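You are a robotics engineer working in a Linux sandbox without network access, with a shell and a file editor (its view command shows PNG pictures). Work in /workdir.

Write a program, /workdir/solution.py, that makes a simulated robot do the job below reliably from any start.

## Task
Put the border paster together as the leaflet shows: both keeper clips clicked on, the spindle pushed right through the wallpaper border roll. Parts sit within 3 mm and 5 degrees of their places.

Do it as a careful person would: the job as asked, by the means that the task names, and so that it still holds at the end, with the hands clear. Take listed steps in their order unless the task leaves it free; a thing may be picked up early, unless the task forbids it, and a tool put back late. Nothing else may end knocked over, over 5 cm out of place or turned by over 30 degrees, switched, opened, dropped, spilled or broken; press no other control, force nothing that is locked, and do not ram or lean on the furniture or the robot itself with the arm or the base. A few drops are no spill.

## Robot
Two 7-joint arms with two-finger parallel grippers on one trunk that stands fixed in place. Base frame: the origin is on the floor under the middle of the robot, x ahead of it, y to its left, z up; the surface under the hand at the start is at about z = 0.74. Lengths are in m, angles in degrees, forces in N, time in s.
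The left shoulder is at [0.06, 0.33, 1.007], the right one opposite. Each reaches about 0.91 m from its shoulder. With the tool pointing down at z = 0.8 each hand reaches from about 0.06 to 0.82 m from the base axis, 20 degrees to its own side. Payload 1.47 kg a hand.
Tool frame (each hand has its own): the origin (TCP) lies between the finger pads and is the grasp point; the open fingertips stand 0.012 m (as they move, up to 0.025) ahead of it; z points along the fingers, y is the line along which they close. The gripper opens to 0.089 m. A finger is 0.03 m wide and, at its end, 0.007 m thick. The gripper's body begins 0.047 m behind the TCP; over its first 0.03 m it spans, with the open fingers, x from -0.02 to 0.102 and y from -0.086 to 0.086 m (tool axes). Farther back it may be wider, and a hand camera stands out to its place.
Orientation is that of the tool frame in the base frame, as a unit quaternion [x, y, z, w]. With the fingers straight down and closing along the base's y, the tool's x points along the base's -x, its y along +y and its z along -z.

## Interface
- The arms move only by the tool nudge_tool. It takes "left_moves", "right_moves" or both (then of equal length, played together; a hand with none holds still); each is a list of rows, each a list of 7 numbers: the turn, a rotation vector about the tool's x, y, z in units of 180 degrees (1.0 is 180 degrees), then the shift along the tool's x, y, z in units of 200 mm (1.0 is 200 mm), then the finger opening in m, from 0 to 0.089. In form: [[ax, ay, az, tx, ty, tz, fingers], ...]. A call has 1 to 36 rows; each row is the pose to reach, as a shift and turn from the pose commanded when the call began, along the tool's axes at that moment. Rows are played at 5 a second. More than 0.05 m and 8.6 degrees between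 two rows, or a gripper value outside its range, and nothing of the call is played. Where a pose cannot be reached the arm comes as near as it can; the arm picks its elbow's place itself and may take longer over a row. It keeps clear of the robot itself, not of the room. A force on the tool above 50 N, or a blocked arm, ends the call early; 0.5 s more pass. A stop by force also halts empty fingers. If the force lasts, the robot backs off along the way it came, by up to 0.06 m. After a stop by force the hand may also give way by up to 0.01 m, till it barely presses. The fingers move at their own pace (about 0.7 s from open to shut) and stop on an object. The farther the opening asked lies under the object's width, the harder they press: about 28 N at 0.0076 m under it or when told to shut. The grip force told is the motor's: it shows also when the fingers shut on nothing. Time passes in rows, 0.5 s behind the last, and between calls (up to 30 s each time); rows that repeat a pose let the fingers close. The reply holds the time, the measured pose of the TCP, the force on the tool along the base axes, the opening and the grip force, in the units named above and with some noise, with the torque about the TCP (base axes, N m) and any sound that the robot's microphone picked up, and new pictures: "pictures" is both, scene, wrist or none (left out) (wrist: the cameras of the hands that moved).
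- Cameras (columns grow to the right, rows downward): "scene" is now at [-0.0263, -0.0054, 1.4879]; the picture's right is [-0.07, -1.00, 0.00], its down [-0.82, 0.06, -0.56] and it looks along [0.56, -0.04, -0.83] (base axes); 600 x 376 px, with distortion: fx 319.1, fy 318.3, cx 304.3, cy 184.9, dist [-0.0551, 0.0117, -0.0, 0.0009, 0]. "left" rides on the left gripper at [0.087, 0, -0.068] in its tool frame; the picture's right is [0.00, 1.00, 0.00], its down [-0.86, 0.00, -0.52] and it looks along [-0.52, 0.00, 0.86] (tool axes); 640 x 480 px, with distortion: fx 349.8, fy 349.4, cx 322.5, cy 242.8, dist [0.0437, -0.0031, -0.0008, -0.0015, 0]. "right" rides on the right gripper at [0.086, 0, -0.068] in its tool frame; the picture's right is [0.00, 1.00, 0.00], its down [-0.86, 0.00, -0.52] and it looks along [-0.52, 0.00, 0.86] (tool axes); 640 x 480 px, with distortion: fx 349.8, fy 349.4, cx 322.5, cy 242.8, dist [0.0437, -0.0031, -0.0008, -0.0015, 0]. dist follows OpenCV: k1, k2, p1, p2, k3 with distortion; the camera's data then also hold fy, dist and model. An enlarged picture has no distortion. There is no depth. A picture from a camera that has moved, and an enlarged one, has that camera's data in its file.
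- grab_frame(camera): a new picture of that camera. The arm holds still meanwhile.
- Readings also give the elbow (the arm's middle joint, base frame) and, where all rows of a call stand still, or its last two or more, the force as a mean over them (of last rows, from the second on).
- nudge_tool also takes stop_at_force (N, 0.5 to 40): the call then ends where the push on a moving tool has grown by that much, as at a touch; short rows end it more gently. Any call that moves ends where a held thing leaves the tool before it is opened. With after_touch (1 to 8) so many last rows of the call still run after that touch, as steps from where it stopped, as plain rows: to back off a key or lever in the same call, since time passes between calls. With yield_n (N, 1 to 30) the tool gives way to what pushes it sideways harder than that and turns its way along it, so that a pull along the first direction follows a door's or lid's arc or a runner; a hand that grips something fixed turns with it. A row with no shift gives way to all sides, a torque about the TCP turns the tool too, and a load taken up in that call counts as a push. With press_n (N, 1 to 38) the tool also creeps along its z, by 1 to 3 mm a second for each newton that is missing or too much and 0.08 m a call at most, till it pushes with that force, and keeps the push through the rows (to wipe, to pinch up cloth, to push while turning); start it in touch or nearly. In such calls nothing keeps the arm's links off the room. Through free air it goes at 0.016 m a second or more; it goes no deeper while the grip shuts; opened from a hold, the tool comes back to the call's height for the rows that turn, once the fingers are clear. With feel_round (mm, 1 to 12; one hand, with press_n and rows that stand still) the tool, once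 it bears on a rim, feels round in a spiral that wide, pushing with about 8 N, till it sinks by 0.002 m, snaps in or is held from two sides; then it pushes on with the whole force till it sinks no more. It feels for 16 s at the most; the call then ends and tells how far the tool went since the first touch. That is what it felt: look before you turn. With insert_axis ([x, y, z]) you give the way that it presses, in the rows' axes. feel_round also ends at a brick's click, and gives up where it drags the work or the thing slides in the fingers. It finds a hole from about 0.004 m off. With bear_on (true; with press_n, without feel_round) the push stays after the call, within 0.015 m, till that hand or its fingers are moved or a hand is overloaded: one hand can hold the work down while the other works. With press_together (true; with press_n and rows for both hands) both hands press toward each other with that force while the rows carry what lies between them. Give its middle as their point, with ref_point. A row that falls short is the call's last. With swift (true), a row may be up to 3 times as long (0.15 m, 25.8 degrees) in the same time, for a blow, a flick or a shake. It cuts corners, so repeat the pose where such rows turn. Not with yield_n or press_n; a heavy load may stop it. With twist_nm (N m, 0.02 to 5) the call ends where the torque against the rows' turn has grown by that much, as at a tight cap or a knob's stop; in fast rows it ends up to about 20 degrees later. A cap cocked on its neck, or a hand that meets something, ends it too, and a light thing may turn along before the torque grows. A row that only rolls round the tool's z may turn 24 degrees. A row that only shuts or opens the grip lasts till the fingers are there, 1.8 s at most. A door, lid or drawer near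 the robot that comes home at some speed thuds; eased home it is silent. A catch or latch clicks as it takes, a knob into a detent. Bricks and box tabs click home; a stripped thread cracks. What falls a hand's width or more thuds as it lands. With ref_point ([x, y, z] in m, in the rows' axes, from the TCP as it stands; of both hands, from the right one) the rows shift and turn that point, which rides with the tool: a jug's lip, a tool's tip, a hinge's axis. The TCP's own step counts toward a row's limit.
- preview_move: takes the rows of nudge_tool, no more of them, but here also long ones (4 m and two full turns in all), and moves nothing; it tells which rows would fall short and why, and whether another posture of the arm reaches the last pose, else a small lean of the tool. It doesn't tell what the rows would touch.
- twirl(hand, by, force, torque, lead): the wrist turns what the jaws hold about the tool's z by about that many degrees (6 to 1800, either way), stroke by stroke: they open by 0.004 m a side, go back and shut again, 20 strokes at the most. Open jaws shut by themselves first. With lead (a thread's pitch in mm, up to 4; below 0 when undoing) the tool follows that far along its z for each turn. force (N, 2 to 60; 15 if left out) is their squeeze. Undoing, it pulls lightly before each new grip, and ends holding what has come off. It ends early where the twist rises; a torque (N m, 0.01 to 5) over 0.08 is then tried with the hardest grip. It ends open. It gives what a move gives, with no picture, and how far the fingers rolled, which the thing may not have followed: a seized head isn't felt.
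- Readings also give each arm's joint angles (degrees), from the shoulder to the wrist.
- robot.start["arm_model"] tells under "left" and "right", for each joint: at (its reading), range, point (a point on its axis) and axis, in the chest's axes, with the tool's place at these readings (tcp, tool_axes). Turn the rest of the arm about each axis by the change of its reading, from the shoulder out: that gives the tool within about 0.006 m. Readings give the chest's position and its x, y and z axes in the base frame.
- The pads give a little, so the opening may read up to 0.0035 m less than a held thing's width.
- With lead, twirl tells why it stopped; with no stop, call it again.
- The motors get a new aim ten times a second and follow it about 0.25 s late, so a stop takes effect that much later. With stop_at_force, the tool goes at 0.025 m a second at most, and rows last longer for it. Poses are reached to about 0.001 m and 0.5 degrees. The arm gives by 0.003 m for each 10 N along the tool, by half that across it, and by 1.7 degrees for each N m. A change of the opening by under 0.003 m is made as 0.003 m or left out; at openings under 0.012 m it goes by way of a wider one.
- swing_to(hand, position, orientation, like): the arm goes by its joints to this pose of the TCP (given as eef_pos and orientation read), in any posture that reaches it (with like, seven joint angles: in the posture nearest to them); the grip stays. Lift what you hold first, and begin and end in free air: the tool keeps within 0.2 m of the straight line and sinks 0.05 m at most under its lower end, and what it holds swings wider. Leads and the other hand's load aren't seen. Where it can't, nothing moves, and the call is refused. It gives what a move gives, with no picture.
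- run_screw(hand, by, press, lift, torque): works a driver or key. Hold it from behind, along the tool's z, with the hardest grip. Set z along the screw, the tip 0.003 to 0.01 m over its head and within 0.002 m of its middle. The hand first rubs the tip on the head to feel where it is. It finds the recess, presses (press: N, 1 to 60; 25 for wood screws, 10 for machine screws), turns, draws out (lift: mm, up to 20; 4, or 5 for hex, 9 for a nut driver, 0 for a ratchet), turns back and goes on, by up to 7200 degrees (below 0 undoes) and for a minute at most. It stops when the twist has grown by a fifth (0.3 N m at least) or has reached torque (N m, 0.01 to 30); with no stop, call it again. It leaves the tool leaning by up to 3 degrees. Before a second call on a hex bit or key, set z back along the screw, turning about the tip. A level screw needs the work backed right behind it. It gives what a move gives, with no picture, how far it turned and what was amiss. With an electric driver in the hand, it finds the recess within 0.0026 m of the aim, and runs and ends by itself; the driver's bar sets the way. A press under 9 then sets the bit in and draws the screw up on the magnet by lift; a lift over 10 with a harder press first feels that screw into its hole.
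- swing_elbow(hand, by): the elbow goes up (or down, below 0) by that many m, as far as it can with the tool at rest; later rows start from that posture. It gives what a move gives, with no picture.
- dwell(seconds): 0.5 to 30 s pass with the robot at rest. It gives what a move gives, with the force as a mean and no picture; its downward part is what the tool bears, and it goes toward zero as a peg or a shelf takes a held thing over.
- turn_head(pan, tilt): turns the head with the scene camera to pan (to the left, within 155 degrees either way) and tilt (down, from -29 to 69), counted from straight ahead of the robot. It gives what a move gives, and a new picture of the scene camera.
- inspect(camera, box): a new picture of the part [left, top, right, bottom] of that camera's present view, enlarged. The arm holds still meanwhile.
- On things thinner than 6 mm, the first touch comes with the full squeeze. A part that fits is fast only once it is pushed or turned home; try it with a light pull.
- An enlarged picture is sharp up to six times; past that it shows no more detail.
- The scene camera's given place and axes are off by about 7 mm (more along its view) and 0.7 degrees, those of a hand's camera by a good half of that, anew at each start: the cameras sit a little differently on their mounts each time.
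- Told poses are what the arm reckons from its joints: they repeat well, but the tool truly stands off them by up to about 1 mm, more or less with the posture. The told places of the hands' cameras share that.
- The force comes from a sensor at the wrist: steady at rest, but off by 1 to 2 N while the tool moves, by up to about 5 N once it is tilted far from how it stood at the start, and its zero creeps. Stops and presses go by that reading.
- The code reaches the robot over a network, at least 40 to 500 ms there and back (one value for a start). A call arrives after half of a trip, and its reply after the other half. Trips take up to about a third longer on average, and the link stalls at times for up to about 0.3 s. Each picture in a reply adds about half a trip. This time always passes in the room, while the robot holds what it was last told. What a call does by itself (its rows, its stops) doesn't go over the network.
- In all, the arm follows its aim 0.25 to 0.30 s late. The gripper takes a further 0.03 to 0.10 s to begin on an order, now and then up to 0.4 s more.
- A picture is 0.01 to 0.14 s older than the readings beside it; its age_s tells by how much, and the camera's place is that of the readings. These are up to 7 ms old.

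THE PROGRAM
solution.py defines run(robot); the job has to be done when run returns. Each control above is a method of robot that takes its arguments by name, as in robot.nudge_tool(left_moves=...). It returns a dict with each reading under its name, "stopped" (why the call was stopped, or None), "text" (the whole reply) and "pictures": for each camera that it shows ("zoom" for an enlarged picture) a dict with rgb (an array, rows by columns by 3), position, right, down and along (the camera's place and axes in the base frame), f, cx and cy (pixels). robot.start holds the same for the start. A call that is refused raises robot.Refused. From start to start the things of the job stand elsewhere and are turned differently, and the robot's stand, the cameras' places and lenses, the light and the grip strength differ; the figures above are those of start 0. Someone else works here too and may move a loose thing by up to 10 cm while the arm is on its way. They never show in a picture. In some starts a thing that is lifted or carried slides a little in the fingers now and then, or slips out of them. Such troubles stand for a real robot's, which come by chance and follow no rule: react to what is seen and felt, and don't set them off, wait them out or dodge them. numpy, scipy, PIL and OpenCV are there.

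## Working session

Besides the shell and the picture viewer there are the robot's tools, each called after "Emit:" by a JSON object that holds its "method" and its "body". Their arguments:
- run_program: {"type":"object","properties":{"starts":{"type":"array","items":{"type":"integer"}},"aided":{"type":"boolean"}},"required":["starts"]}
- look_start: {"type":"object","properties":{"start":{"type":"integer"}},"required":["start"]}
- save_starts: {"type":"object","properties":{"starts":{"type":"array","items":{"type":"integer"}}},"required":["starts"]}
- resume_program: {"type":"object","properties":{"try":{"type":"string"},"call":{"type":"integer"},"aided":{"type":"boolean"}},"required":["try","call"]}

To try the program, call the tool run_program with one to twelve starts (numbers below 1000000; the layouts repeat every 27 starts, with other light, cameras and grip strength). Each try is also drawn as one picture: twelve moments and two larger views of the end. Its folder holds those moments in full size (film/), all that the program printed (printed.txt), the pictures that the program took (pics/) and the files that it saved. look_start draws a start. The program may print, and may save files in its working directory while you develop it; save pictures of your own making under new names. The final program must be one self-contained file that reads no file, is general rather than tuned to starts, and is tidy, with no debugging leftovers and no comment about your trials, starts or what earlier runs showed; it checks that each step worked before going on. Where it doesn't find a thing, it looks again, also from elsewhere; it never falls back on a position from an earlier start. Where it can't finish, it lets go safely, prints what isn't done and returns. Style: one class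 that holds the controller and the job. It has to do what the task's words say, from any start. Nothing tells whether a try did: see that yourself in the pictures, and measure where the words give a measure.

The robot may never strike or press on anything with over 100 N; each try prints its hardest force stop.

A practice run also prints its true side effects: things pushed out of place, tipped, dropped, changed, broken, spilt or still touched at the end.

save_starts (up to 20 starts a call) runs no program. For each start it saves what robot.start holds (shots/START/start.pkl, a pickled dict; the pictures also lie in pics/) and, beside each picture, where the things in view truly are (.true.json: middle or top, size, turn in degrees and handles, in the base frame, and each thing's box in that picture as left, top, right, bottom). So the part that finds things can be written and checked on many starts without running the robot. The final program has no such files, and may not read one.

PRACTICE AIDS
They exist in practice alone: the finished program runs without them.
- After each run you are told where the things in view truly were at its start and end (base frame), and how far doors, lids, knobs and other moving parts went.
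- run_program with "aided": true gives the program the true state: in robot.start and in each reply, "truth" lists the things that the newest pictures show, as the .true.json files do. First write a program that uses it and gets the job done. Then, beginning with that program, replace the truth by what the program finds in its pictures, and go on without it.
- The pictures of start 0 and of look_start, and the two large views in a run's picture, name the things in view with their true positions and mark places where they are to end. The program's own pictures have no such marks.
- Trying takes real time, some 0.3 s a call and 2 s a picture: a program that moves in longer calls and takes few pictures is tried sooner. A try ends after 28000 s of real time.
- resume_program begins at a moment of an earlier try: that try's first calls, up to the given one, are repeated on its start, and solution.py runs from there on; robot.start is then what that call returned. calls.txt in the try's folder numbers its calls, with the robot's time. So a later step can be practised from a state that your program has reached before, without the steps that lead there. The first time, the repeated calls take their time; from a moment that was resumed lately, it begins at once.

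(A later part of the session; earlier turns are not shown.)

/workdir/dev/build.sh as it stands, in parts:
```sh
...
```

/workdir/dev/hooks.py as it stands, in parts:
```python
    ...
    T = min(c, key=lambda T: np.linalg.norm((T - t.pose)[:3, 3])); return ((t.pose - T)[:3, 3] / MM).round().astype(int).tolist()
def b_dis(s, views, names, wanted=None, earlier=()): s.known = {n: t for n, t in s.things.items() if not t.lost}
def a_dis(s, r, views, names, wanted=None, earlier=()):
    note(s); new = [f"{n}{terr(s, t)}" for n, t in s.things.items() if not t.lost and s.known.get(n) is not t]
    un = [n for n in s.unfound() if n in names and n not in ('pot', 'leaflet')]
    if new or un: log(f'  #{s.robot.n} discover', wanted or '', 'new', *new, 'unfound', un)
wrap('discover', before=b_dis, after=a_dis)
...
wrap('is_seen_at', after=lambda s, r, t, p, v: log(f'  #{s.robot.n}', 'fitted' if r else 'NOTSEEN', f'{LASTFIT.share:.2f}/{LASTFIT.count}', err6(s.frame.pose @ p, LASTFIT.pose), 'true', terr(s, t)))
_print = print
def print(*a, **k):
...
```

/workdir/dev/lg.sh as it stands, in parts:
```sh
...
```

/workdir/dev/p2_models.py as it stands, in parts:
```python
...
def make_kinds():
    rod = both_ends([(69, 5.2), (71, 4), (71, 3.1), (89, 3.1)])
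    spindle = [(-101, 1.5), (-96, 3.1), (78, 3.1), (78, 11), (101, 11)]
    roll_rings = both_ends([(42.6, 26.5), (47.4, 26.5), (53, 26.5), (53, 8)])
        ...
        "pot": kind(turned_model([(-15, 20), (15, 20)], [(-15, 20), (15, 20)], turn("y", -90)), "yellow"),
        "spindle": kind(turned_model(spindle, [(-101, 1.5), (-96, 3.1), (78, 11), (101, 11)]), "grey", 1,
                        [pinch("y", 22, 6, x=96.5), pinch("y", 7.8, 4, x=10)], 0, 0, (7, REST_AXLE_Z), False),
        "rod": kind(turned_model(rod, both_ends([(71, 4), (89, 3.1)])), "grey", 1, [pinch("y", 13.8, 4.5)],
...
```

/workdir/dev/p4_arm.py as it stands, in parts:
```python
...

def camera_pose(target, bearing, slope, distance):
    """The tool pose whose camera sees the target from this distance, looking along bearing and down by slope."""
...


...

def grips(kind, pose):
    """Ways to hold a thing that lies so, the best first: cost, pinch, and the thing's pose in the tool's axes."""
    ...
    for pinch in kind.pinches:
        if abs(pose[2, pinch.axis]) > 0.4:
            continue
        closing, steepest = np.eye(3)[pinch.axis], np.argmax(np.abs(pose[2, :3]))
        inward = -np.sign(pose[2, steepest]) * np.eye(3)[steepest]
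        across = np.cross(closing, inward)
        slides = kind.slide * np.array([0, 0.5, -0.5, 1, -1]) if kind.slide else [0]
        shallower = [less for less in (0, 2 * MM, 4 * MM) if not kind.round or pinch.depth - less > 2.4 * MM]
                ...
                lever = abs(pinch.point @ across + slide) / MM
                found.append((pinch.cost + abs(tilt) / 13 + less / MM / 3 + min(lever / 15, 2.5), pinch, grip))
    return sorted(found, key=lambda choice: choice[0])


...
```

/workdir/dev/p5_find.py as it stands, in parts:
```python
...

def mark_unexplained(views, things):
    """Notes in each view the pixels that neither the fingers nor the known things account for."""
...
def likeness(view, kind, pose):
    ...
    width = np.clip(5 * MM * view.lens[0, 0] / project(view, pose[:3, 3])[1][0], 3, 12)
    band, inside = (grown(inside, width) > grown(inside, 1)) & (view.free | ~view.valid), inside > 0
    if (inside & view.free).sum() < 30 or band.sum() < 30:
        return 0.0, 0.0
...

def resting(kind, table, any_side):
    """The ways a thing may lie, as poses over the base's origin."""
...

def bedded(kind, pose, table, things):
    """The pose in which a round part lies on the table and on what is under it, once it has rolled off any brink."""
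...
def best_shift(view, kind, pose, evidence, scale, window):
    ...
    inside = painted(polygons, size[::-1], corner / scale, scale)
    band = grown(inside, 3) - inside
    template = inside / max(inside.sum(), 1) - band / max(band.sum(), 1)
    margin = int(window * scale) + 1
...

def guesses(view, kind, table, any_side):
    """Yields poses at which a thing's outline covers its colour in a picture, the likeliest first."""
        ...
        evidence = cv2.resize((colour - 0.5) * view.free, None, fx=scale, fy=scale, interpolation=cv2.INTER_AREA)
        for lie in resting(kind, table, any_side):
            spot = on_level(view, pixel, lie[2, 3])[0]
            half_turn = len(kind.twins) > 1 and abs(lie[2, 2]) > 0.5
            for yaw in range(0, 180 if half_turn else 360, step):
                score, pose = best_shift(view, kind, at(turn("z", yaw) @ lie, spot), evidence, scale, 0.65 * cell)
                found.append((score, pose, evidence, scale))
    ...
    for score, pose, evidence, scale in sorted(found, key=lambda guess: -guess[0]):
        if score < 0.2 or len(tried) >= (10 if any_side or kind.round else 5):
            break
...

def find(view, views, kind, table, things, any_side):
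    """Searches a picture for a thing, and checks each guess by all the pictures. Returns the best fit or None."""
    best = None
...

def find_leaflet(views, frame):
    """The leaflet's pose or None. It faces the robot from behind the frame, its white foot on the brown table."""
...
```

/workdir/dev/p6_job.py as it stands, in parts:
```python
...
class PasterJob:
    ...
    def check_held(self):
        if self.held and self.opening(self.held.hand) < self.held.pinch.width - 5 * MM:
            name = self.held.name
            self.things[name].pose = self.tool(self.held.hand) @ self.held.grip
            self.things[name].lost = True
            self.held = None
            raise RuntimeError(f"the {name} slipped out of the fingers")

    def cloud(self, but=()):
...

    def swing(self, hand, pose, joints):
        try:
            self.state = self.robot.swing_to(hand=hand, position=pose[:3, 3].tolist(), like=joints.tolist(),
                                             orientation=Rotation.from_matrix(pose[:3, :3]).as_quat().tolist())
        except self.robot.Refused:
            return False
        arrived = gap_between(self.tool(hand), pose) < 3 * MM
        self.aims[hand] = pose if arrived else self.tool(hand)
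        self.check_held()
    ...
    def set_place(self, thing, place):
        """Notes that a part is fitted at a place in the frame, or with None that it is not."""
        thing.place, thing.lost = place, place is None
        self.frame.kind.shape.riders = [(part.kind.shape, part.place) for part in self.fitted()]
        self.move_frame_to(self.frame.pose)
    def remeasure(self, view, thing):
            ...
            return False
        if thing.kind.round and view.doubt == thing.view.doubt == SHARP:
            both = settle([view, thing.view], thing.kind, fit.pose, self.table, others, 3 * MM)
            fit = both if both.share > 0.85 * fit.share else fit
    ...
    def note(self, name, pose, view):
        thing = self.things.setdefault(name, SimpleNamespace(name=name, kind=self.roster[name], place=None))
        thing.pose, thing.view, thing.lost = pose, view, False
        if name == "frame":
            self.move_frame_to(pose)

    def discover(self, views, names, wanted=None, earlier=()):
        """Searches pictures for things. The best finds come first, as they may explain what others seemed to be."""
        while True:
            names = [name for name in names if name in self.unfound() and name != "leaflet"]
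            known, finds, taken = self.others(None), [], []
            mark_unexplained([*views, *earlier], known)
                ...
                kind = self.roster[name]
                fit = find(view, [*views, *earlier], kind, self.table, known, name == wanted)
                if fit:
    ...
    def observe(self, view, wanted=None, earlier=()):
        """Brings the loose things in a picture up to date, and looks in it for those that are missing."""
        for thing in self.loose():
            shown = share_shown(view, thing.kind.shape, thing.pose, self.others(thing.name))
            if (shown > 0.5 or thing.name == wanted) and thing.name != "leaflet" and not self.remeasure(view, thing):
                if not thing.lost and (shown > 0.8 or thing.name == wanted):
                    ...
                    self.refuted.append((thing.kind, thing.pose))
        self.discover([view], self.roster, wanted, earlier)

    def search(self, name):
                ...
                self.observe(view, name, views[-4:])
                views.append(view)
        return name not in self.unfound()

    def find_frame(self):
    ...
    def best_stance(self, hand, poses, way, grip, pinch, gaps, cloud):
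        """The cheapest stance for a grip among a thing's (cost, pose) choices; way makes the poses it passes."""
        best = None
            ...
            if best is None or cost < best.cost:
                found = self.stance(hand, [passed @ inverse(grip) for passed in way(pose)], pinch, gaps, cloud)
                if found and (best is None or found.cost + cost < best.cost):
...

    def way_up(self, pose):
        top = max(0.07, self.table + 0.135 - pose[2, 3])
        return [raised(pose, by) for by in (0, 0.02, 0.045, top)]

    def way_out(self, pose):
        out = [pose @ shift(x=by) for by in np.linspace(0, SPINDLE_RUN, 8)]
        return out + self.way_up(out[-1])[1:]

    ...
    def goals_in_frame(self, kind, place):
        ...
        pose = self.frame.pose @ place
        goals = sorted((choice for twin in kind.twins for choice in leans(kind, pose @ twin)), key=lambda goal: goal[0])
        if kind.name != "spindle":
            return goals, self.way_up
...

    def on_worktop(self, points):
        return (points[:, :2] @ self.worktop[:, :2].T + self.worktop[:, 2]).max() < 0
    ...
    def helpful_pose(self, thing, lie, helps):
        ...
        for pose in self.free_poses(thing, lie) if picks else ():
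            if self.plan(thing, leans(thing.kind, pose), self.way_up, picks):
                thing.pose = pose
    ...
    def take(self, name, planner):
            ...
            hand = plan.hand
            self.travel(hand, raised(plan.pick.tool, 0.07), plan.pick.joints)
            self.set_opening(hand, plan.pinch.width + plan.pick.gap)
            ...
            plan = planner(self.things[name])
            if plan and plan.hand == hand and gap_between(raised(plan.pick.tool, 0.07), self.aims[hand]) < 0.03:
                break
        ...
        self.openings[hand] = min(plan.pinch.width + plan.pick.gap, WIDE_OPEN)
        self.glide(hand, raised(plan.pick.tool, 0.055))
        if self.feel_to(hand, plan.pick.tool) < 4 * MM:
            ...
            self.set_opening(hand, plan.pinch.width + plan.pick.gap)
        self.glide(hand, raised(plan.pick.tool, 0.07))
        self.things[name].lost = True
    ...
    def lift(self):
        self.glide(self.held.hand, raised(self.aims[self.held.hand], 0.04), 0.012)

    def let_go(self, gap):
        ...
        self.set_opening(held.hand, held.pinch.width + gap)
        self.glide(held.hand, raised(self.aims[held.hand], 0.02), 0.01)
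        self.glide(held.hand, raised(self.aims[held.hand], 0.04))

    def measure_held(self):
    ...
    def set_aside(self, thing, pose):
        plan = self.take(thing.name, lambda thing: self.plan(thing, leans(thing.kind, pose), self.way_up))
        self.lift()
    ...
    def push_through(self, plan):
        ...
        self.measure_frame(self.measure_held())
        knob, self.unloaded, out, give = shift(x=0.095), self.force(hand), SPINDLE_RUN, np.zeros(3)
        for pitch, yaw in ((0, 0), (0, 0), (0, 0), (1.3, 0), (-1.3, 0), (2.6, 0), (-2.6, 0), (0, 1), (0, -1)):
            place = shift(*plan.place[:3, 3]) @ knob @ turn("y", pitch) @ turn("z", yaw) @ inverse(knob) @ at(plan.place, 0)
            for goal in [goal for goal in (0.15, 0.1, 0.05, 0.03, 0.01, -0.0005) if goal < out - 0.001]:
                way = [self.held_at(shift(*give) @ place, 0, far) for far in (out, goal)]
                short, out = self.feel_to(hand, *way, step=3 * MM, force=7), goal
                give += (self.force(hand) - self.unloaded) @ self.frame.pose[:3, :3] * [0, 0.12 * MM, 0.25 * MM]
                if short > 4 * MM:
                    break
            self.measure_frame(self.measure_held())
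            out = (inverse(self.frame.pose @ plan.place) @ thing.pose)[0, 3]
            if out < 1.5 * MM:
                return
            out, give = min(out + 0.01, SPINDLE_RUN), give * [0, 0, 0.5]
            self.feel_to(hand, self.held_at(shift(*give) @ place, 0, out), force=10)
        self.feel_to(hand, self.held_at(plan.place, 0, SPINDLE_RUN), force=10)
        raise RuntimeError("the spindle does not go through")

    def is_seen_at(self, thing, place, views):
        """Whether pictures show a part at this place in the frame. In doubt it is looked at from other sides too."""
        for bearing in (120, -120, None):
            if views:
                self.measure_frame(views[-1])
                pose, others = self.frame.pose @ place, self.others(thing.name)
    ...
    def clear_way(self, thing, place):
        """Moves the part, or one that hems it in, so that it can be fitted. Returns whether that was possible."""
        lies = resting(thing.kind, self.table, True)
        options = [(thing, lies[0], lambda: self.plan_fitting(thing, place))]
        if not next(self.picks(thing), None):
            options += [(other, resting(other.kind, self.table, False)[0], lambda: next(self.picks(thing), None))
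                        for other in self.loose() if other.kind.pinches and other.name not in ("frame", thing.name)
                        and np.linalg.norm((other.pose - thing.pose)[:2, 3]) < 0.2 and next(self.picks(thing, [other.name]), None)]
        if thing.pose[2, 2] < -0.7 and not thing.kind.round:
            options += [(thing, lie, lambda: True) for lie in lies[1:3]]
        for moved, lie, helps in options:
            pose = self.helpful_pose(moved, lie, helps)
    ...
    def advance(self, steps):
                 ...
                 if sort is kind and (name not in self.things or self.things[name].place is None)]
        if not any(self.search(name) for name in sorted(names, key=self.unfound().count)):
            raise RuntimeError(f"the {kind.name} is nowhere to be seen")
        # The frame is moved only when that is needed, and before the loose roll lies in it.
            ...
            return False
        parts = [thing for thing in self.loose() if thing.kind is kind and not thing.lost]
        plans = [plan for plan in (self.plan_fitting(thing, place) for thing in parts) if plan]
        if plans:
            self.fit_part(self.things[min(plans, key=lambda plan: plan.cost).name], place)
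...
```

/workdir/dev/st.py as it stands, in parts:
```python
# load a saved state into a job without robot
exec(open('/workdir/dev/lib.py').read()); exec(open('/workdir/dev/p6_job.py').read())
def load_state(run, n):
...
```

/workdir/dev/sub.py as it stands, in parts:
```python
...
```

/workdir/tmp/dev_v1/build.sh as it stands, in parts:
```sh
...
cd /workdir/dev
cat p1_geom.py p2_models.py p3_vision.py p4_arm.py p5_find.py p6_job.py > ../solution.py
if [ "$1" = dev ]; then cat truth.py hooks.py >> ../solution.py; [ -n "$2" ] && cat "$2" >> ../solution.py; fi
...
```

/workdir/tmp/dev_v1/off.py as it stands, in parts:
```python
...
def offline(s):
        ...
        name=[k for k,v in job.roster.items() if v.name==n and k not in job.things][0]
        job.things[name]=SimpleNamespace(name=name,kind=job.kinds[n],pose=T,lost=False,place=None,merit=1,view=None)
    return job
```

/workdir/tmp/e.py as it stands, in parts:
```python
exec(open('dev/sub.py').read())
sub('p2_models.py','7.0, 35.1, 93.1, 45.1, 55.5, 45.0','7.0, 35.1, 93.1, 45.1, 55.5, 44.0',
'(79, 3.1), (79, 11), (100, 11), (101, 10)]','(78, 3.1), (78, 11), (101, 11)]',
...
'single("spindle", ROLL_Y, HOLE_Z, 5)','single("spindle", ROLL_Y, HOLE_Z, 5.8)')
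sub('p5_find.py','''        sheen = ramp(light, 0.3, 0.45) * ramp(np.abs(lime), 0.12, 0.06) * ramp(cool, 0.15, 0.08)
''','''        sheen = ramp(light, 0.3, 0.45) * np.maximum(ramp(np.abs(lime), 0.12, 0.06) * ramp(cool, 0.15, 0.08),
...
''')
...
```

```bash
cd /workdir; cat > tmp/sw.py <<'E'
exec(open('/workdir/dev/st.py').read())
for run,n,name in (('019_start87',167,'clip 2'),('019_start92',192,'clip 1')):
    job,steps=load_state(run,n); p=job.plan_fitting(job.things[name],steps[0][1])
    print(p.hand,p.pick.joints.round(),p.put.joints.round(),fmt(p.pick.tool),fmt(p.put.tool))
    st=pickle.load(open(f'/workdir/runs/{run}/state_{n}.pkl','rb'))[0]; print({h:fmt(a) for h,a in st['aims'].items()})
E
python3 tmp/sw.py; ls runs/019_start87 | tr '\n' ' '
```

```text
right [  8.  24.   0. 124.  27.  22. 115.] [  35.   59.    0.   48.  -11.   62. -135.] p [ 584.69 -248.11  771.22] ypr [-131.48   15.    179.98] p [693.52  76.18 864.79] ypr [174.97  15.02 179.99]
{'left': 'p [697.12  -1.45 904.58] ypr [-95.04 -14.4  179.97]', 'right': 'p [ 360.   -600.   1041.24] ypr [-42.   0. 180.]'}
left [  70.   64.    0.   53.  -14.   54. -123.] [ 35.  26.   0. 103.  18.  45. 112.] p [ 352.86 -353.91  770.79] ypr [159.77  15.   179.97] p [529.86 -46.36 865.02] ypr [ 88.7   14.95 180.  ]
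{'left': 'p [373.09 -52.67 924.96] ypr [  88.72   -0.25 -179.96]', 'right': 'p [ 360.   -600.   1040.76] ypr [-42.   0. 180.]'}
calls.txt film film.png log.txt pics printed.txt solution.py state_112.pkl state_130.pkl state_149.pkl state_167.pkl state_183.pkl state_215.pkl state_251.pkl state_271.pkl state_289.pkl state_303.pkl state_324.pkl state_33.pkl state_335.pkl state_354.pkl state_53.pkl state_72.pkl state_90.pkl views.pkl 
```

```bash
cd /workdir; python3 - <<'E'
exec(open('/workdir/dev/sub.py').read())
sub('p2_models.py',"(78, 3.1), (78, 11), (101, 11)]","(78, 3.1), (78, 10.7), (100, 10.7)]","(-96, 3.1), (78, 11), (101, 11)])","(-96, 3.1), (78, 10.7), (100, 10.7)])",
'pinch("y", 22, 6, x=96.5)','pinch("y", 21.6, 6, x=97.5)')
sub('p6_job.py','''    def swing(self, hand, pose, joints):
        try:
''','''    def swing(self, hand, pose, joints):
        """Moves by the joints, a long way in two halves. Returns whether the hand arrived."""
        if np.abs(joints - self.joints(hand)).max() > 170:
            middle = (joints + self.joints(hand)) / 2
            if not self.swing(hand, arm_chain(self.arms[hand], middle)[0], middle):
                return False
        try:
''')
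swap('p6_job.py','        knob, self.unloaded, out, give = shift(x=0.095)','    def is_seen_at','''        knob, self.unloaded, out, give = shift(x=0.095), self.force(hand), SPINDLE_RUN, np.zeros(3)
        steer, reached = np.zeros(2), SPINDLE_RUN
        for aside in ((0, 0), (0, 0), (1.3, 0), (-1.3, 0), (2.6, 0), (-2.6, 0), (0, 1), (0, -1), (0, 0), (0.7, 0), (-0.7, 0)):
            pitch, yaw = steer + np.array(aside) * (1 if reached == SPINDLE_RUN else 0.4)
            place = shift(*plan.place[:3, 3]) @ knob @ turn("y", pitch) @ turn("z", yaw) @ inverse(knob) @ at(plan.place, 0)
            for goal in [goal for goal in (0.15, 0.1, 0.05, 0.03, 0.01, -0.001) if goal < out - 0.001]:
                way = [self.held_at(shift(*give) @ place, 0, far) for far in (out, goal)]
                short, out = self.feel_to(hand, *way, step=3 * MM, force=7), goal
                give += (self.force(hand) - self.unloaded) @ self.frame.pose[:3, :3] * [0, 0.12 * MM, 0.25 * MM]
                if short > 4 * MM:
                    break
            self.measure_frame(self.measure_held())
            out = (inverse(self.frame.pose @ plan.place) @ thing.pose)[0, 3]
            if out < (1.5 if reached > 4.5 * MM else 4.5) * MM:
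                return
            if out < reached - 0.02:
                steer, reached = np.array([pitch, yaw]), out
            out, give = min(out + 0.01, SPINDLE_RUN), give * [0, 0, 0.5]
            self.feel_to(hand, self.held_at(shift(*give) @ place, 0, out), force=10)
        self.feel_to(hand, self.held_at(place, 0, SPINDLE_RUN), force=10)
        raise RuntimeError("the spindle does not go through")

''')
sub('p6_job.py','''            if out < (1.5 if reached > 4.5 * MM else 4.5) * MM:
                return
            if out < reached - 0.02:
                steer, reached = np.array([pitch, yaw]), out
''','''            # A spindle that twice stops just short of home has its knob against the wall.
            if out < 1.5 * MM or max(out, reached) < 4.5 * MM:
                return
            if out < reached - 0.02 or out < 4.5 * MM:
                steer, reached = np.array([pitch, yaw]), out
''')
sub('p5_find.py','''def mark_unexplained(''','''def without_riders(view, shape, pose, size, corner=(0, 0), scale=1.0):
    """A mask that leaves out what is fitted to a thing."""
    polygons = [polygon for rider, place in shape.riders for polygon in outlines(view, rider, pose @ place)]
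    return 1 - grown(painted(polygons, size, corner, scale), 1)


def mark_unexplained(''',
'''    band, inside = (grown(inside, width) > grown(inside, 1)) & (view.free | ~view.valid), inside > 0
''','''    bare = without_riders(view, kind.shape, pose, view.free.shape) > 0
    band, inside = bare & (grown(inside, width) > grown(inside, 1)) & (view.free | ~view.valid), bare & (inside > 0)
''',
'''    band = grown(inside, 3) - inside
''','''    bare = without_riders(view, kind.shape, pose, size[::-1], corner / scale, scale)
    band, inside = bare * (grown(inside, 3) - inside), bare * inside
''',
'''def find_leaflet(''','''def votes_for(views, kind):
    """A function that tells for points how many of the pictures show the thing's colour there."""
    maps = [cv2.GaussianBlur(np.float32(np.where(view.free, 1.4 * colour_map(view, kind.colour) - 0.4, -0.1 * view.valid)),
                             (0, 0), 1.5) for view in views]

    def votes(points):
        total = 0
        for view, evidence in zip(views, maps):
            columns, rows = np.clip(project(view, points.reshape(-1, 3))[0], 0, np.array(evidence.shape[::-1]) - 1).astype(int).T
            total = total + evidence[rows, columns]
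        return total.reshape(points.shape[:-1])

    return votes


def tumbled_guesses(views, kind, table):
    """Poses of any slant at which a thing fills its colour in several pictures, the likeliest first."""
    def scores(spins, spots):
        points = np.einsum("nij,pj->npi", spins.as_matrix(), np.vstack([core, shell])) + spots[:, None]
        found, sunk = votes(points), np.maximum(0, table - points[:, :len(core), 2].min(axis=1))
        return found[:, :len(core)].mean(axis=1) - 0.4 * found[:, len(core):].mean(axis=1) - 40 * sunk

    random, votes, seeds = np.random.default_rng(0), votes_for(views, kind), []
    core = random.choice(kind.shape.skin, 70)
    shell = core[:40] + unit(core[:40] / kind.shape.bounds[0, 1] ** 2) * 10 * MM
    for view in views:
        pixels = np.argwhere(cv2.erode(np.uint8((colour_map(view, kind.colour) > 0.5) & view.free), np.ones((3, 3))))[:, ::-1]
        seeds += [on_level(view, random.choice(pixels, 400), table + z) for z in np.arange(0.004, 0.13, 0.005) if len(pixels)]
    seeds = np.vstack(seeds + [np.zeros((0, 3))])
    seeds = seeds[(votes(seeds) > 1.4) & (np.linalg.norm(seeds[:, :2] - [0.5, 0], axis=1) < 0.7)]
    if len(seeds) < 5:
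        return []
    spins = Rotation.random(20000, random)
    spots = random.choice(seeds, len(spins)) - spins.apply(random.choice(core, len(spins)))
    best = np.argsort(-scores(spins, spots))[:40]
    # Each of the best throws climbs on by ever smaller random steps.
    for step in 0.87 ** np.arange(22):
        parents, steps = np.repeat(best, 40), step * random.normal(size=(1600, 6)) * (np.arange(1600) % 40 > 0)[:, None]
        spins = Rotation.from_rotvec(steps[:, :3] * 0.25) * spins[parents]
        spots = spots[parents] + steps[:, 3:] * 8 * MM
        found = scores(spins, spots)
        best = found.reshape(40, 40).argmax(axis=1) + 40 * np.arange(40)
    poses = []
    for index in best[np.argsort(-found[best])]:
        if len(poses) < 3 and all(np.linalg.norm(spots[index] - pose[:3, 3]) > 0.02 for pose in poses):
            poses.append(twist(np.r_[spins[index].as_rotvec(), spots[index]]))
    # An outline hardly tells which face is up.
    flips = Rotation.create_group("C2" if kind.round else "O")
    guesses = []
    for pose in poses:
        spins = Rotation.from_matrix(pose[:3, :3]) * flips
        found = scores(spins, np.tile(pose[:3, 3], (len(spins), 1)))
        guesses += [twist(np.r_[spin, pose[:3, 3]]) for spin in spins.as_rotvec()[found > 0.75 * found.max()]]
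    return guesses


def find_tumbled(views, kind, table, things):
    """Searches pictures from several sides for a thing that may lie any way, on anything. Returns a fit or None."""
    fits, best = [], None
    for pose in tumbled_guesses(views, kind, table):
        if all(gap_between(pose @ twin, fit.start) > 0.01 for fit in fits for twin in kind.twins):
            witnesses = sorted(views, key=lambda view: -share_shown(view, kind.shape, pose, things))[:4]
            fits.append(fit_edges(witnesses, kind.shape, pose, [8 * DEG] * 3 + [5 * MM] * 3, 4 * MM, screens_of(things)))
            fits[-1].start, fits[-1].witnesses = pose, witnesses
    for rough in sorted(fits, key=lambda fit: -fit.share)[:3]:
        nudges = np.diag([10, 10, 10, 3, 3, 3])
        fit = best_fit(rough.witnesses, kind.shape, rough.pose, [8 * DEG] * 3 + [5 * MM] * 3, 3 * MM, screens_of(things), nudges)
        fit.merit, fit.view = merit(rough.witnesses, kind, fit), rough.witnesses[0]
        if fit.merit > 0 and fit.share > (best.share if best else 0) and can_lie(fit.view, kind, fit.pose, table, things):
            best = fit
    return best


def find_leaflet(''')
E
cat > tmp/ft.py <<'E'
exec(open('/workdir/dev/rv.py').read().split("if __name__")[0])
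run,name=sys.argv[1:3]; V=load_run(run); ns=list(map(int,sys.argv[3:]))
views=[view_of(V[n]) for n in ns]; v=V[ns[-1]]; th=things_of(v); kind=th[name].kind
oth=[x for k,x in th.items() if k!=name and not x.lost]
mark_unexplained(views,oth); t0=time.time()
f=find_tumbled(views,kind,v['table'],oth); print(time.time()-t0, f and (fmt(f.pose),f.share,f.merit))
print([t for k,T,t in true_poses(v['truth']) if k==kind.name])
ims=[overlay(w,[(kind.shape,f.pose)] if f else [],1,False,screens_of(oth)) for w in views[:4]]
grid(ims,2,'/workdir/tmp/v.png',0.8)
E
tail -1 runs/019_start89/log.txt; python3 tmp/ft.py 019_start89 trough 52 54 56 58
```

```text
[2857] END cpu 1075 MB 469
5.578551292419434 ('p [455.03  10.26 803.61] ypr [-127.77  -41.75  179.18]', np.float64(0.811215077459114), np.float64(0.17564871069292853))
[{'name': 'paste trough', 'centre': [0.455, 0.01, 0.804], 'size': [0.131, 0.056, 0.033], 'yaw': -128.0, 'tilt': 42, 'foot_top_z': [0.748, 0.86]}]
```

View /workdir/tmp/v.png

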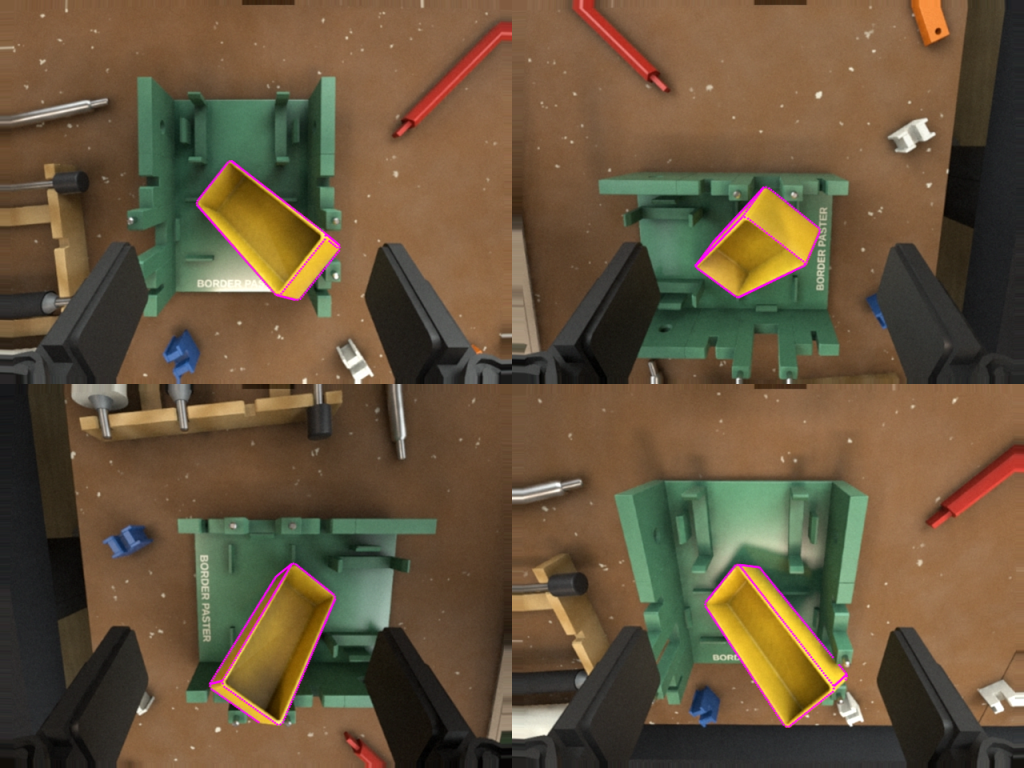

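```bash
cd /workdir; cat >> tmp/ft.py <<'E'
for flip in (turn('x',0),turn('x',180)):
    g=fit_edges(views,kind.shape,f.pose@flip,[3*DEG]*3+[2*MM]*3,2*MM,screens_of(oth)); print(g.share,g.count)
E
python3 tmp/ft.py 019_start89 trough 52 54 56 58 | tail -2
```

```text
0.8124696671530088 1132
0.7100417907769853 1834
```

```bash
cd /workdir; python3 - <<'E'
exec(open('/workdir/dev/sub.py').read())
sub('p5_find.py','''def resting(''','''def relief(views, shape, pose, things):
    """How much of the light and shade on a thing its faces account for. That tells a hollow from a lid."""
    skin = shape.skin[::len(shape.skin) // 1500 + 1]
    offsets = np.abs(skin @ shape.planes[:, :3].T + shape.planes[:, 3])
    faces, points, spread, left = offsets.argmin(axis=1), apply(pose, skin), 1e-6, 0.0
    for view in views:
        shown = in_picture(view, points) & ~hidden(view.pose[:3, 3], points, shape, pose)
        for other, other_pose in screens_of(things) + view.screens:
            shown[shown] = ~hidden(view.pose[:3, 3], points[shown], other, other_pose)
        if shown.sum() > 30:
            columns, rows = project(view, points[shown])[0].round().astype(int).T
            light, face = softened(view, 0.6)[rows, columns, 0], faces[shown]
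            spread += light.var()
            left += (light - np.bincount(face, light)[face] / np.bincount(face)[face]).var()
    return 1 - left / spread


def resting(''')
E
cat >> tmp/ft.py <<'E'
for flip in (turn('x',0),turn('x',180)): print(relief(views,kind.shape,f.pose@flip,oth))
E
python3 tmp/ft.py 019_start89 trough 52 54 56 58 | tail -2
cat > tmp/rl.py <<'E'
exec(open('/workdir/dev/rv.py').read().split("if __name__")[0])
flips=[twist(np.r_[r,0,0,0]) for r in Rotation.create_group('O').as_rotvec()]
for run in sys.argv[1:]:
    V=load_run(run); done=set()
    for n,v in V.items():
        if v['held'] or v['doubt']!=SHARP or 'after' not in v or v['g']<0.085 or n<38: continue
        th=things_of(v); view=None
        for name in ('trough','white block 1','blue block 1','wiper','clip 1'):
            t=th.get(name)
            if not t or t.place or t.lost or name in done: continue
            view=view or view_of(v); oth=[x for k,x in th.items() if k!=name and not x.lost]
            if share_shown(view,t.kind.shape,t.pose,oth)<0.95: continue
            done.add(name); out=[]
            for fl in (turn('x',0),turn('x',180),turn('x',90),turn('y',90),turn('z',90)):
                g=fit_edges([view],t.kind.shape,t.pose@fl,[3*DEG]*3+[3*MM]*3,3*MM,screens_of(oth))
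                out.append(f"{g.share:.2f}/{g.count}/{relief([view],t.kind.shape,g.pose,oth):.2f}")
            print(run[4:],n,name,*out)
E
python3 tmp/rl.py 019_start89 019_start85 019_start92 019_start87 016_start57
```

```text
0.20163594409410723
0.5331407408386812
start89 60 clip 1 0.87/285/0.67 0.87/285/0.82 0.12/286/0.06 0.37/285/0.10 0.06/286/0.02
start89 68 white block 1 0.68/382/0.35 0.76/307/0.32 0.44/339/0.26 0.45/356/0.39 0.23/382/0.26
start89 68 blue block 1 0.84/430/0.64 0.77/355/0.74 0.52/390/0.47 0.26/390/0.33 0.29/431/0.23
start89 84 wiper 0.06/436/0.01 0.06/286/0.02 0.06/365/0.01 0.21/91/0.33 0.12/442/0.02
start85 240 wiper 0.65/436/0.82 0.56/286/0.54 0.44/378/0.59 0.10/356/0.21 0.02/444/0.08
start92 210 wiper 0.82/448/0.50 0.63/303/0.53 0.51/380/0.56 0.09/357/0.14 0.03/321/0.20
start57 83 white block 1 0.86/358/0.40 0.84/301/0.67 0.52/259/0.15 0.52/335/0.35 0.20/344/0.26
```

```bash
cd /workdir; python3 - <<'E'
exec(open('/workdir/dev/sub.py').read())
swap('p5_find.py','def relief(','def resting(','')
swap('p5_find.py','def resting(','def bedded(','''def resting(kind, table):
    """The ways a thing is found lying, as poses over the base's origin."""
    heights = kind.axle_heights if kind.round else [-kind.shape.bounds[0, 0, 2]]
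    return [shift(z=table + height) for height in heights]


''')
sub('p5_find.py','def guesses(view, kind, table, any_side):','def guesses(view, kind, table):',
'''        for lie in resting(kind, table, any_side):
            spot = on_level(view, pixel, lie[2, 3])[0]
            half_turn = len(kind.twins) > 1 and abs(lie[2, 2]) > 0.5
            for yaw in range(0, 180 if half_turn else 360, step):
''','''        for lie in resting(kind, table):
            spot = on_level(view, pixel, lie[2, 3])[0]
            for yaw in range(0, 360 // len(kind.twins), step):
''',
'(10 if any_side or kind.round else 5)','(10 if kind.round else 5)',
'''def find(view, views, kind, table, things, any_side):
    """Searches a picture for a thing, and''','''def find(view, views, kind, table, things):
    """Searches a picture for an upright thing, and''','guesses(view, kind, table, any_side)','guesses(view, kind, table)')
swap('p5_find.py','def find_tumbled(','def find_leaflet(','''def find_tumbled(views, kind, table, things):
    """Searches pictures from several sides for a thing that may lie any way, on anything. Returns a fit or None."""
    def support(fit):
        return fit.count * (fit.share - 0.33)

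    spread, screens, roughs, fits = [8 * DEG] * 3 + [5 * MM] * 3, screens_of(things), [], []
    for pose in tumbled_guesses(views, kind, table):
        if all(gap_between(pose @ twin, start) > 0.01 for _, start, _ in roughs for twin in kind.twins):
            witnesses = sorted(views, key=lambda view: -share_shown(view, kind.shape, at(np.eye(4), pose[:3, 3]), things))[:4]
            roughs.append((fit_edges(witnesses, kind.shape, pose, spread, 4 * MM, screens), pose, witnesses))
    for rough, _, witnesses in sorted(roughs, key=lambda found: -support(found[0]))[:4]:
        fit = best_fit(witnesses, kind.shape, rough.pose, spread, 3 * MM, screens, np.diag([10, 10, 10, 3, 3, 3]))
        fit.view = witnesses[0]
        if merit(witnesses, kind, fit) > 0 and can_lie(fit.view, kind, fit.pose, table, things):
            fits.append(fit)
    return max(fits, key=support, default=None)


''')
sub('p4_arm.py','''def camera_pose(''','''def backed(tool, by):
    """A tool pose drawn back as nearly upward as the faces of its pads allow."""
    return shift(*(by * unit([0, 0, 1] - tool[2, 1] * tool[:3, 1]))) @ tool


def camera_pose(''',
'''def grips(kind, pose):''','''def alike(kind, pose):
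    """The same, with the thing turned end for end too; the cheapest first."""
    return sorted((choice for twin in kind.twins for choice in leans(kind, pose @ twin)), key=lambda choice: choice[0])


def grips(kind, pose):''',
'''        if abs(pose[2, pinch.axis]) > 0.4:
            continue
        closing, steepest = np.eye(3)[pinch.axis], np.argmax(np.abs(pose[2, :3]))
''','''        closing, slant = np.eye(3)[pinch.axis], abs(pose[2, pinch.axis])
        if slant > 0.72:
            continue
        steepest = np.argmax(np.abs(pose[2, :3]) * (1 - closing))
''',
'np.array([0, 0.5, -0.5, 1, -1])','np.array([0, 0.5, -0.5, 1, -1, 1.6, -1.6])',
'''                found.append((pinch.cost + abs(tilt) / 13 + less / MM / 3 + min(lever / 15, 2.5), pinch, grip))''',
'''                cost = pinch.cost + 5 * slant + abs(tilt) / 13 + less / MM / 3 + min(lever / 15, 2.5)
                found.append((cost + 3 * (abs(slide) > kind.slide), pinch, grip))''')
sub('p6_job.py',
'''            name = self.held.name
            self.things[name].pose = self.tool(self.held.hand) @ self.held.grip
            self.things[name].lost = True
            self.held = None
            raise RuntimeError(f"the {name} slipped out of the fingers")
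''','''            thing, pose = self.things[self.held.name], self.tool(self.held.hand) @ self.held.grip
            thing.pose, thing.lost, thing.has_fallen = at(pose, [*pose[:2, 3], self.table]), True, thing is not self.frame
            self.held = None
            raise RuntimeError(f"the {thing.name} slipped out of the fingers")
''',
'''        thing.place, thing.lost = place, place is None
''','''        thing.place, thing.lost, thing.has_fallen = place, place is None, place is None
''',
'''        if thing.kind.round and view.doubt == thing.view.doubt == SHARP:
''','''        is_flat = not thing.kind.round and abs(apply(fit.pose, thing.kind.shape.corners)[:, 2].min() - self.table) < 3 * MM
        if view.doubt == thing.view.doubt == SHARP and not (is_flat and np.abs(fit.pose[2, :3]).max() > 0.998):
''',
'''        thing.pose, thing.view, thing.lost = pose, view, False
        if name''','''        thing.pose, thing.view, thing.lost, thing.has_fallen = pose, view, False, False
        if name''',
'def discover(self, views, names, wanted=None, earlier=()):','def discover(self, views, names, earlier=()):',
'''        while True:
            names = [name for name in names if name in self.unfound() and name != "leaflet"]
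''','''        fallen = [thing.name for thing in self.loose() if thing.has_fallen and not thing.kind.round]
        while True:
            names = [name for name in names if name in self.unfound() and name not in ("leaflet", *fallen)]
''',
'self.table, known, name == wanted)','self.table, known)',
'''        for thing in self.loose():
            shown = share_shown(view, thing.kind.shape, thing.pose, self.others(thing.name))
''','''        for thing in [thing for thing in self.loose() if not thing.has_fallen]:
            shown = share_shown(view, thing.kind.shape, thing.pose, self.others(thing.name))
''',
'self.discover([view], self.roster, wanted, earlier)','self.discover([view], self.roster, earlier)',
'''                views.append(view)
        return name not in self.unfound()
''','''                views = views[-7:] + [view]
                if len(views) > 2 and name != "frame" and name in self.unfound():
                    mark_unexplained(views, self.others(name))
                    fit = find_tumbled(views, self.roster[name], self.table, self.others(name))
                    if fit:
                        self.note(name, fit.pose, fit.view)
        return name not in self.unfound()
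''',
'''[passed @ inverse(grip) for passed in way(pose)]''','way(pose @ inverse(grip))',
'''"""The cheapest stance for a grip among a thing's (cost, pose) choices; way makes the poses it passes."""''','''"""The cheapest stance for a grip among a thing's (cost, pose) choices; way makes the poses the tool passes."""''',
'''    def way_up(self, pose):
        top = max(0.07, self.table + 0.135 - pose[2, 3])
        return [raised(pose, by) for by in (0, 0.02, 0.045, top)]

    def way_out(self, pose):
        out = [pose @ shift(x=by) for by in np.linspace(0, SPINDLE_RUN, 8)]
''','''    def way_up(self, tool):
        tools = [backed(tool, by) for by in (0, 0.02, 0.045, 0.07)]
        return tools + [raised(tool, 0.03)] * bool(abs(tool[2, 1]) > 0.1) + [raised(tools[-1], max(0, self.table + 0.085 - tool[2, 3]))]

    def way_out(self, tool):
        out = [shift(*(by * self.frame.pose[:3, 0])) @ tool for by in np.linspace(0, SPINDLE_RUN, 8)]
''',
'''        goals = sorted((choice for twin in kind.twins for choice in leans(kind, pose @ twin)), key=lambda goal: goal[0])
''','''        goals = alike(kind, pose)
''',
'if self.plan(thing, leans(thing.kind, pose), self.way_up, picks):','if self.plan(thing, alike(thing.kind, pose), self.way_up, picks):',
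'self.plan(thing, leans(thing.kind, pose), self.way_up))','self.plan(thing, alike(thing.kind, pose), self.way_up))',
'self.travel(hand, raised(plan.pick.tool, 0.07), plan.pick.joints)','self.travel(hand, backed(plan.pick.tool, 0.07), plan.pick.joints)',
'gap_between(raised(plan.pick.tool, 0.07), self.aims[hand])','gap_between(backed(plan.pick.tool, 0.07), self.aims[hand])',
'self.glide(hand, raised(plan.pick.tool, 0.055))','self.glide(hand, backed(plan.pick.tool, 0.055))',
'        self.glide(hand, raised(plan.pick.tool, 0.07))','        self.glide(hand, backed(plan.pick.tool, 0.07))',
'''        self.glide(self.held.hand, raised(self.aims[self.held.hand], 0.04), 0.012)
''','''        """Lifts the held part clear. One that is caught is let go."""
        held = self.held
        if self.feel_to(held.hand, raised(self.aims[held.hand], 0.03), step=5 * MM, force=10) > 8 * MM:
            self.barred.append((held.hand, held.pick.tool))
            self.feel_to(held.hand, held.pick.tool)
            self.let_go(held.pick.gap)
            raise RuntimeError(f"the {held.name} is caught")
''',
'''        self.glide(held.hand, raised(self.aims[held.hand], 0.02), 0.01)
        self.glide(held.hand, raised(self.aims[held.hand], 0.04))
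''','''        self.glide(held.hand, backed(self.aims[held.hand], 0.02), 0.01)
        self.glide(held.hand, backed(self.aims[held.hand], 0.04))
''',
'''        lies = resting(thing.kind, self.table, True)
        options = [(thing, lies[0], lambda: self.plan_fitting(thing, place))]
''','''        options = [(thing, resting(thing.kind, self.table)[0], lambda: self.plan_fitting(thing, place))]
''',
'resting(other.kind, self.table, False)[0]','resting(other.kind, self.table)[0]',
'''        if thing.pose[2, 2] < -0.7 and not thing.kind.round:
            options += [(thing, lie, lambda: True) for lie in lies[1:3]]
''','''        # A part that lies upside down is first laid on a side; one that lies in the frame is put on the table any way up.
        if not thing.kind.round and (thing.pose[2, 2] < -0.7 or self.is_in_frame(thing)):
            for side in (turn("y", 90), turn("x", 90), turn("x", 180))[:2 + self.is_in_frame(thing)]:
                options.append((thing, raised(side, self.table - apply(side, thing.kind.shape.corners)[:, 2].min()), lambda: True))
''',
'''    def on_worktop(self''','''    def is_in_frame(self, thing):
        return bool(np.all(np.abs(apply(inverse(self.frame.pose), thing.pose[:3, 3])[:2]) < self.frame.kind.shape.bounds[0, 1, :2]))

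    def on_worktop(self''',
'''        if not any(self.search(name) for name in sorted(names, key=self.unfound().count)):
''','''        if not any([self.search(name) for name in names]):
''',
'''        parts = [thing for thing in self.loose() if thing.kind is kind and not thing.lost]
''','''        parts = [thing for thing in self.loose() if thing.kind is kind and not thing.lost]
        parts = [thing for thing in parts if self.is_in_frame(thing)] or parts
''')
sub('hooks.py','def b_dis(s, views, names, wanted=None, earlier=())','def b_dis(s, views, names, earlier=())','def a_dis(s, r, views, names, wanted=None, earlier=())','def a_dis(s, r, views, names, earlier=())',
"    if new or un: log(f'  #{s.robot.n} discover', wanted or '', 'new'","    if new: log(f'  #{s.robot.n} discover', 'new'",
"_print = print","""_ft = find_tumbled
def find_tumbled(views, kind, *a):
    t0 = time.process_time(); f = _ft(views, kind, *a); tr = [(t['centre'], t['yaw'], t.get('tilt')) for n, T, t in true_poses(JOB.robot.truth or []) if n == kind.name]
    log(f'  #{JOB.robot.n} TUMBLED', kind.name, f and f'{f.pose[:3, 3].round(3).tolist()} yaw {heading(f.pose[:, 0]):.0f} tilt {angle(f.pose[:3, 2], np.array([0, 0, 1.])):.0f} slope {f.pose[2, 0]:.2f} {f.share:.2f}/{f.count}', 'true', tr, f'{time.process_time() - t0:.0f}s')
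    return f
_print = print""")
sub('off.py','lost=False,place=None','lost=False,has_fallen=False,place=None')
E
grep -n "TRUTH|" dev/lg.sh; sed -i 's/TRUTH|/TRUTH|TUMBLED|DROP|/' dev/lg.sh; python3 tmp/ft.py 019_start89 trough 52 54 56 2>&1 | head -3 | cut -c1-200;  (timeout 500 python3 dev/dry.py 0 2 6 10  > tmp/d1.txt 2>&1 &) ; timeout 500 python3 dev/dry.py 11 14 16 5 ; sleep 25; cat tmp/d1.txt
```

```text
4:if [ -n "$2" ]; then grep -m1 -A${3:-40} -- "$2" $f | cut -c1-190; else grep -E "PRINT|TRUTH|ASIDE|DRAG|drag|SEARCH|END|REFUSED|Error|stop stopped" $f | cut -c1-170; fi
Traceback (most recent call last):
  File "/workdir/tmp/ft.py", line 6, in <module>
    f=find_tumbled(views,kind,v['table'],oth); print(time.time()-t0, f and (fmt(f.pose),f.share,f.merit))
11 yaw-1  ASIDE(wiper [-113, -144, 0]) DRAG(roll [-12, -27] 30) spindle:l4.8 29s
14 yaw96  ASIDE(spindle [-185, -41, 0]) rod:l5.5 DRAG(roll [14, -6] 15) spindle:r2.5 21s
16 yaw102  clip 2:r3.5 wiper:r4.1 ASIDE(spindle [-182, -56, 0]) DRAG(roll [-39, 13] 15) spindle:r2.5 14s
5 yaw15  ASIDE(spindle [-181, 58, 0]) DRAG(roll [-4, -14] 15) spindle:l3.8 19s
0 yaw-90  ASIDE(blue block 1 [10, -42, 0]) ASIDE(spindle [-185, -40, 0]) spindle:r2.5 19s
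2 yaw-90  ASIDE(blue block 1 [138, -310, 0]) wiper:r3.6 spindle:r2.5 19s
6 yaw-95 ['rest'] noleaflet wiper:r4.2 ASIDE(spindle [-193, -137, -25]) ASIDE(rod [-74, -45, -3]) rod:r4.5 DRAG(roll [-28, -9] -30) spindle:r3.2 47s
10 yaw0  ASIDE(blue block 1 [-95, -312, 0]) ASIDE(spindle [-189, 5, 0]) DRAG(roll [-11, -27] 30) spindle:l2.9 18s
```

```bash
cd /workdir; sed -i 's/,f.share,f.merit))/,f.share))/' tmp/ft.py; python3 tmp/ft.py 019_start89 trough 52 54 56 2>&1 | head -2 | cut -c1-200
cat > dev/drop.py <<'E'
# test harness: drops parts on the way
RNG = None; DROPPED = set(); P_DROP = 0.4; FAILS = []
_hover = PasterJob.hover
def hover(s, plan, out=0.0):
    global RNG
    RNG = RNG or np.random.default_rng(int(abs(s.robot.start['left_eef_pos'][0] * 1e4 + s.robot.start['right_eef_pos'][1] * 1e5)))
    if plan.name not in DROPPED:
        DROPPED.add(plan.name)
        if RNG.random() < P_DROP:
            corners = apply(plan.place, s.things[plan.name].kind.shape.corners)
            high = max(s.things[plan.name].kind.lead + 0.012, 0.115 - corners[:, 2].min())
            goal = s.held_at(plan.place, high, out); start = raised(s.aims[plan.hand], goal[2, 3] - s.aims[plan.hand][2, 3])
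            way = between(start, goal, 0.004); share = RNG.choice([RNG.uniform(0.1, 0.7), RNG.uniform(0.75, 1)])
            s.travel(plan.hand, way[int(share * (len(way) - 1))], plan.pick.joints)
            log('DROP', plan.name, f'#{s.robot.n}', round(share, 2))
            s.robot.nudge_tool(**{plan.hand + '_moves': [[0] * 6 + [min(0.089, plan.pinch.width + 0.012)]] * 4})
            s.set_opening(plan.hand, max(0, plan.pinch.width - 0.012))
    return _hover(s, plan, out)
PasterJob.hover = hover
_attempt = PasterJob.attempt
def attempt(s, action, *a):
    r = _attempt(s, action, *a)
    if action.__name__ in ('advance', 'g') and a:
        FAILS.append(r is None) if not r else FAILS.clear()
        if sum(FAILS) > 4: raise KeyError('gave up')
    return r
PasterJob.attempt = attempt
_search = PasterJob.search
def search(s, name):
    r = _search(s, name)
    if not r: raise KeyError('gave up searching ' + name)
    return r
PasterJob.search = search
E
dev/build.sh dev drop.py
```

```text
4.535952806472778 ('p [455.01  10.33 803.53] ypr [52.16 41.65  0.42]', np.float64(0.7568981828742577))
[{'name': 'paste trough', 'centre': [0.455, 0.01, 0.804], 'size': [0.131, 0.056, 0.033], 'yaw': -128.0, 'tilt': 42, 'foot_top_z': [0.748, 0.86]}]
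2214 ../solution.py
```

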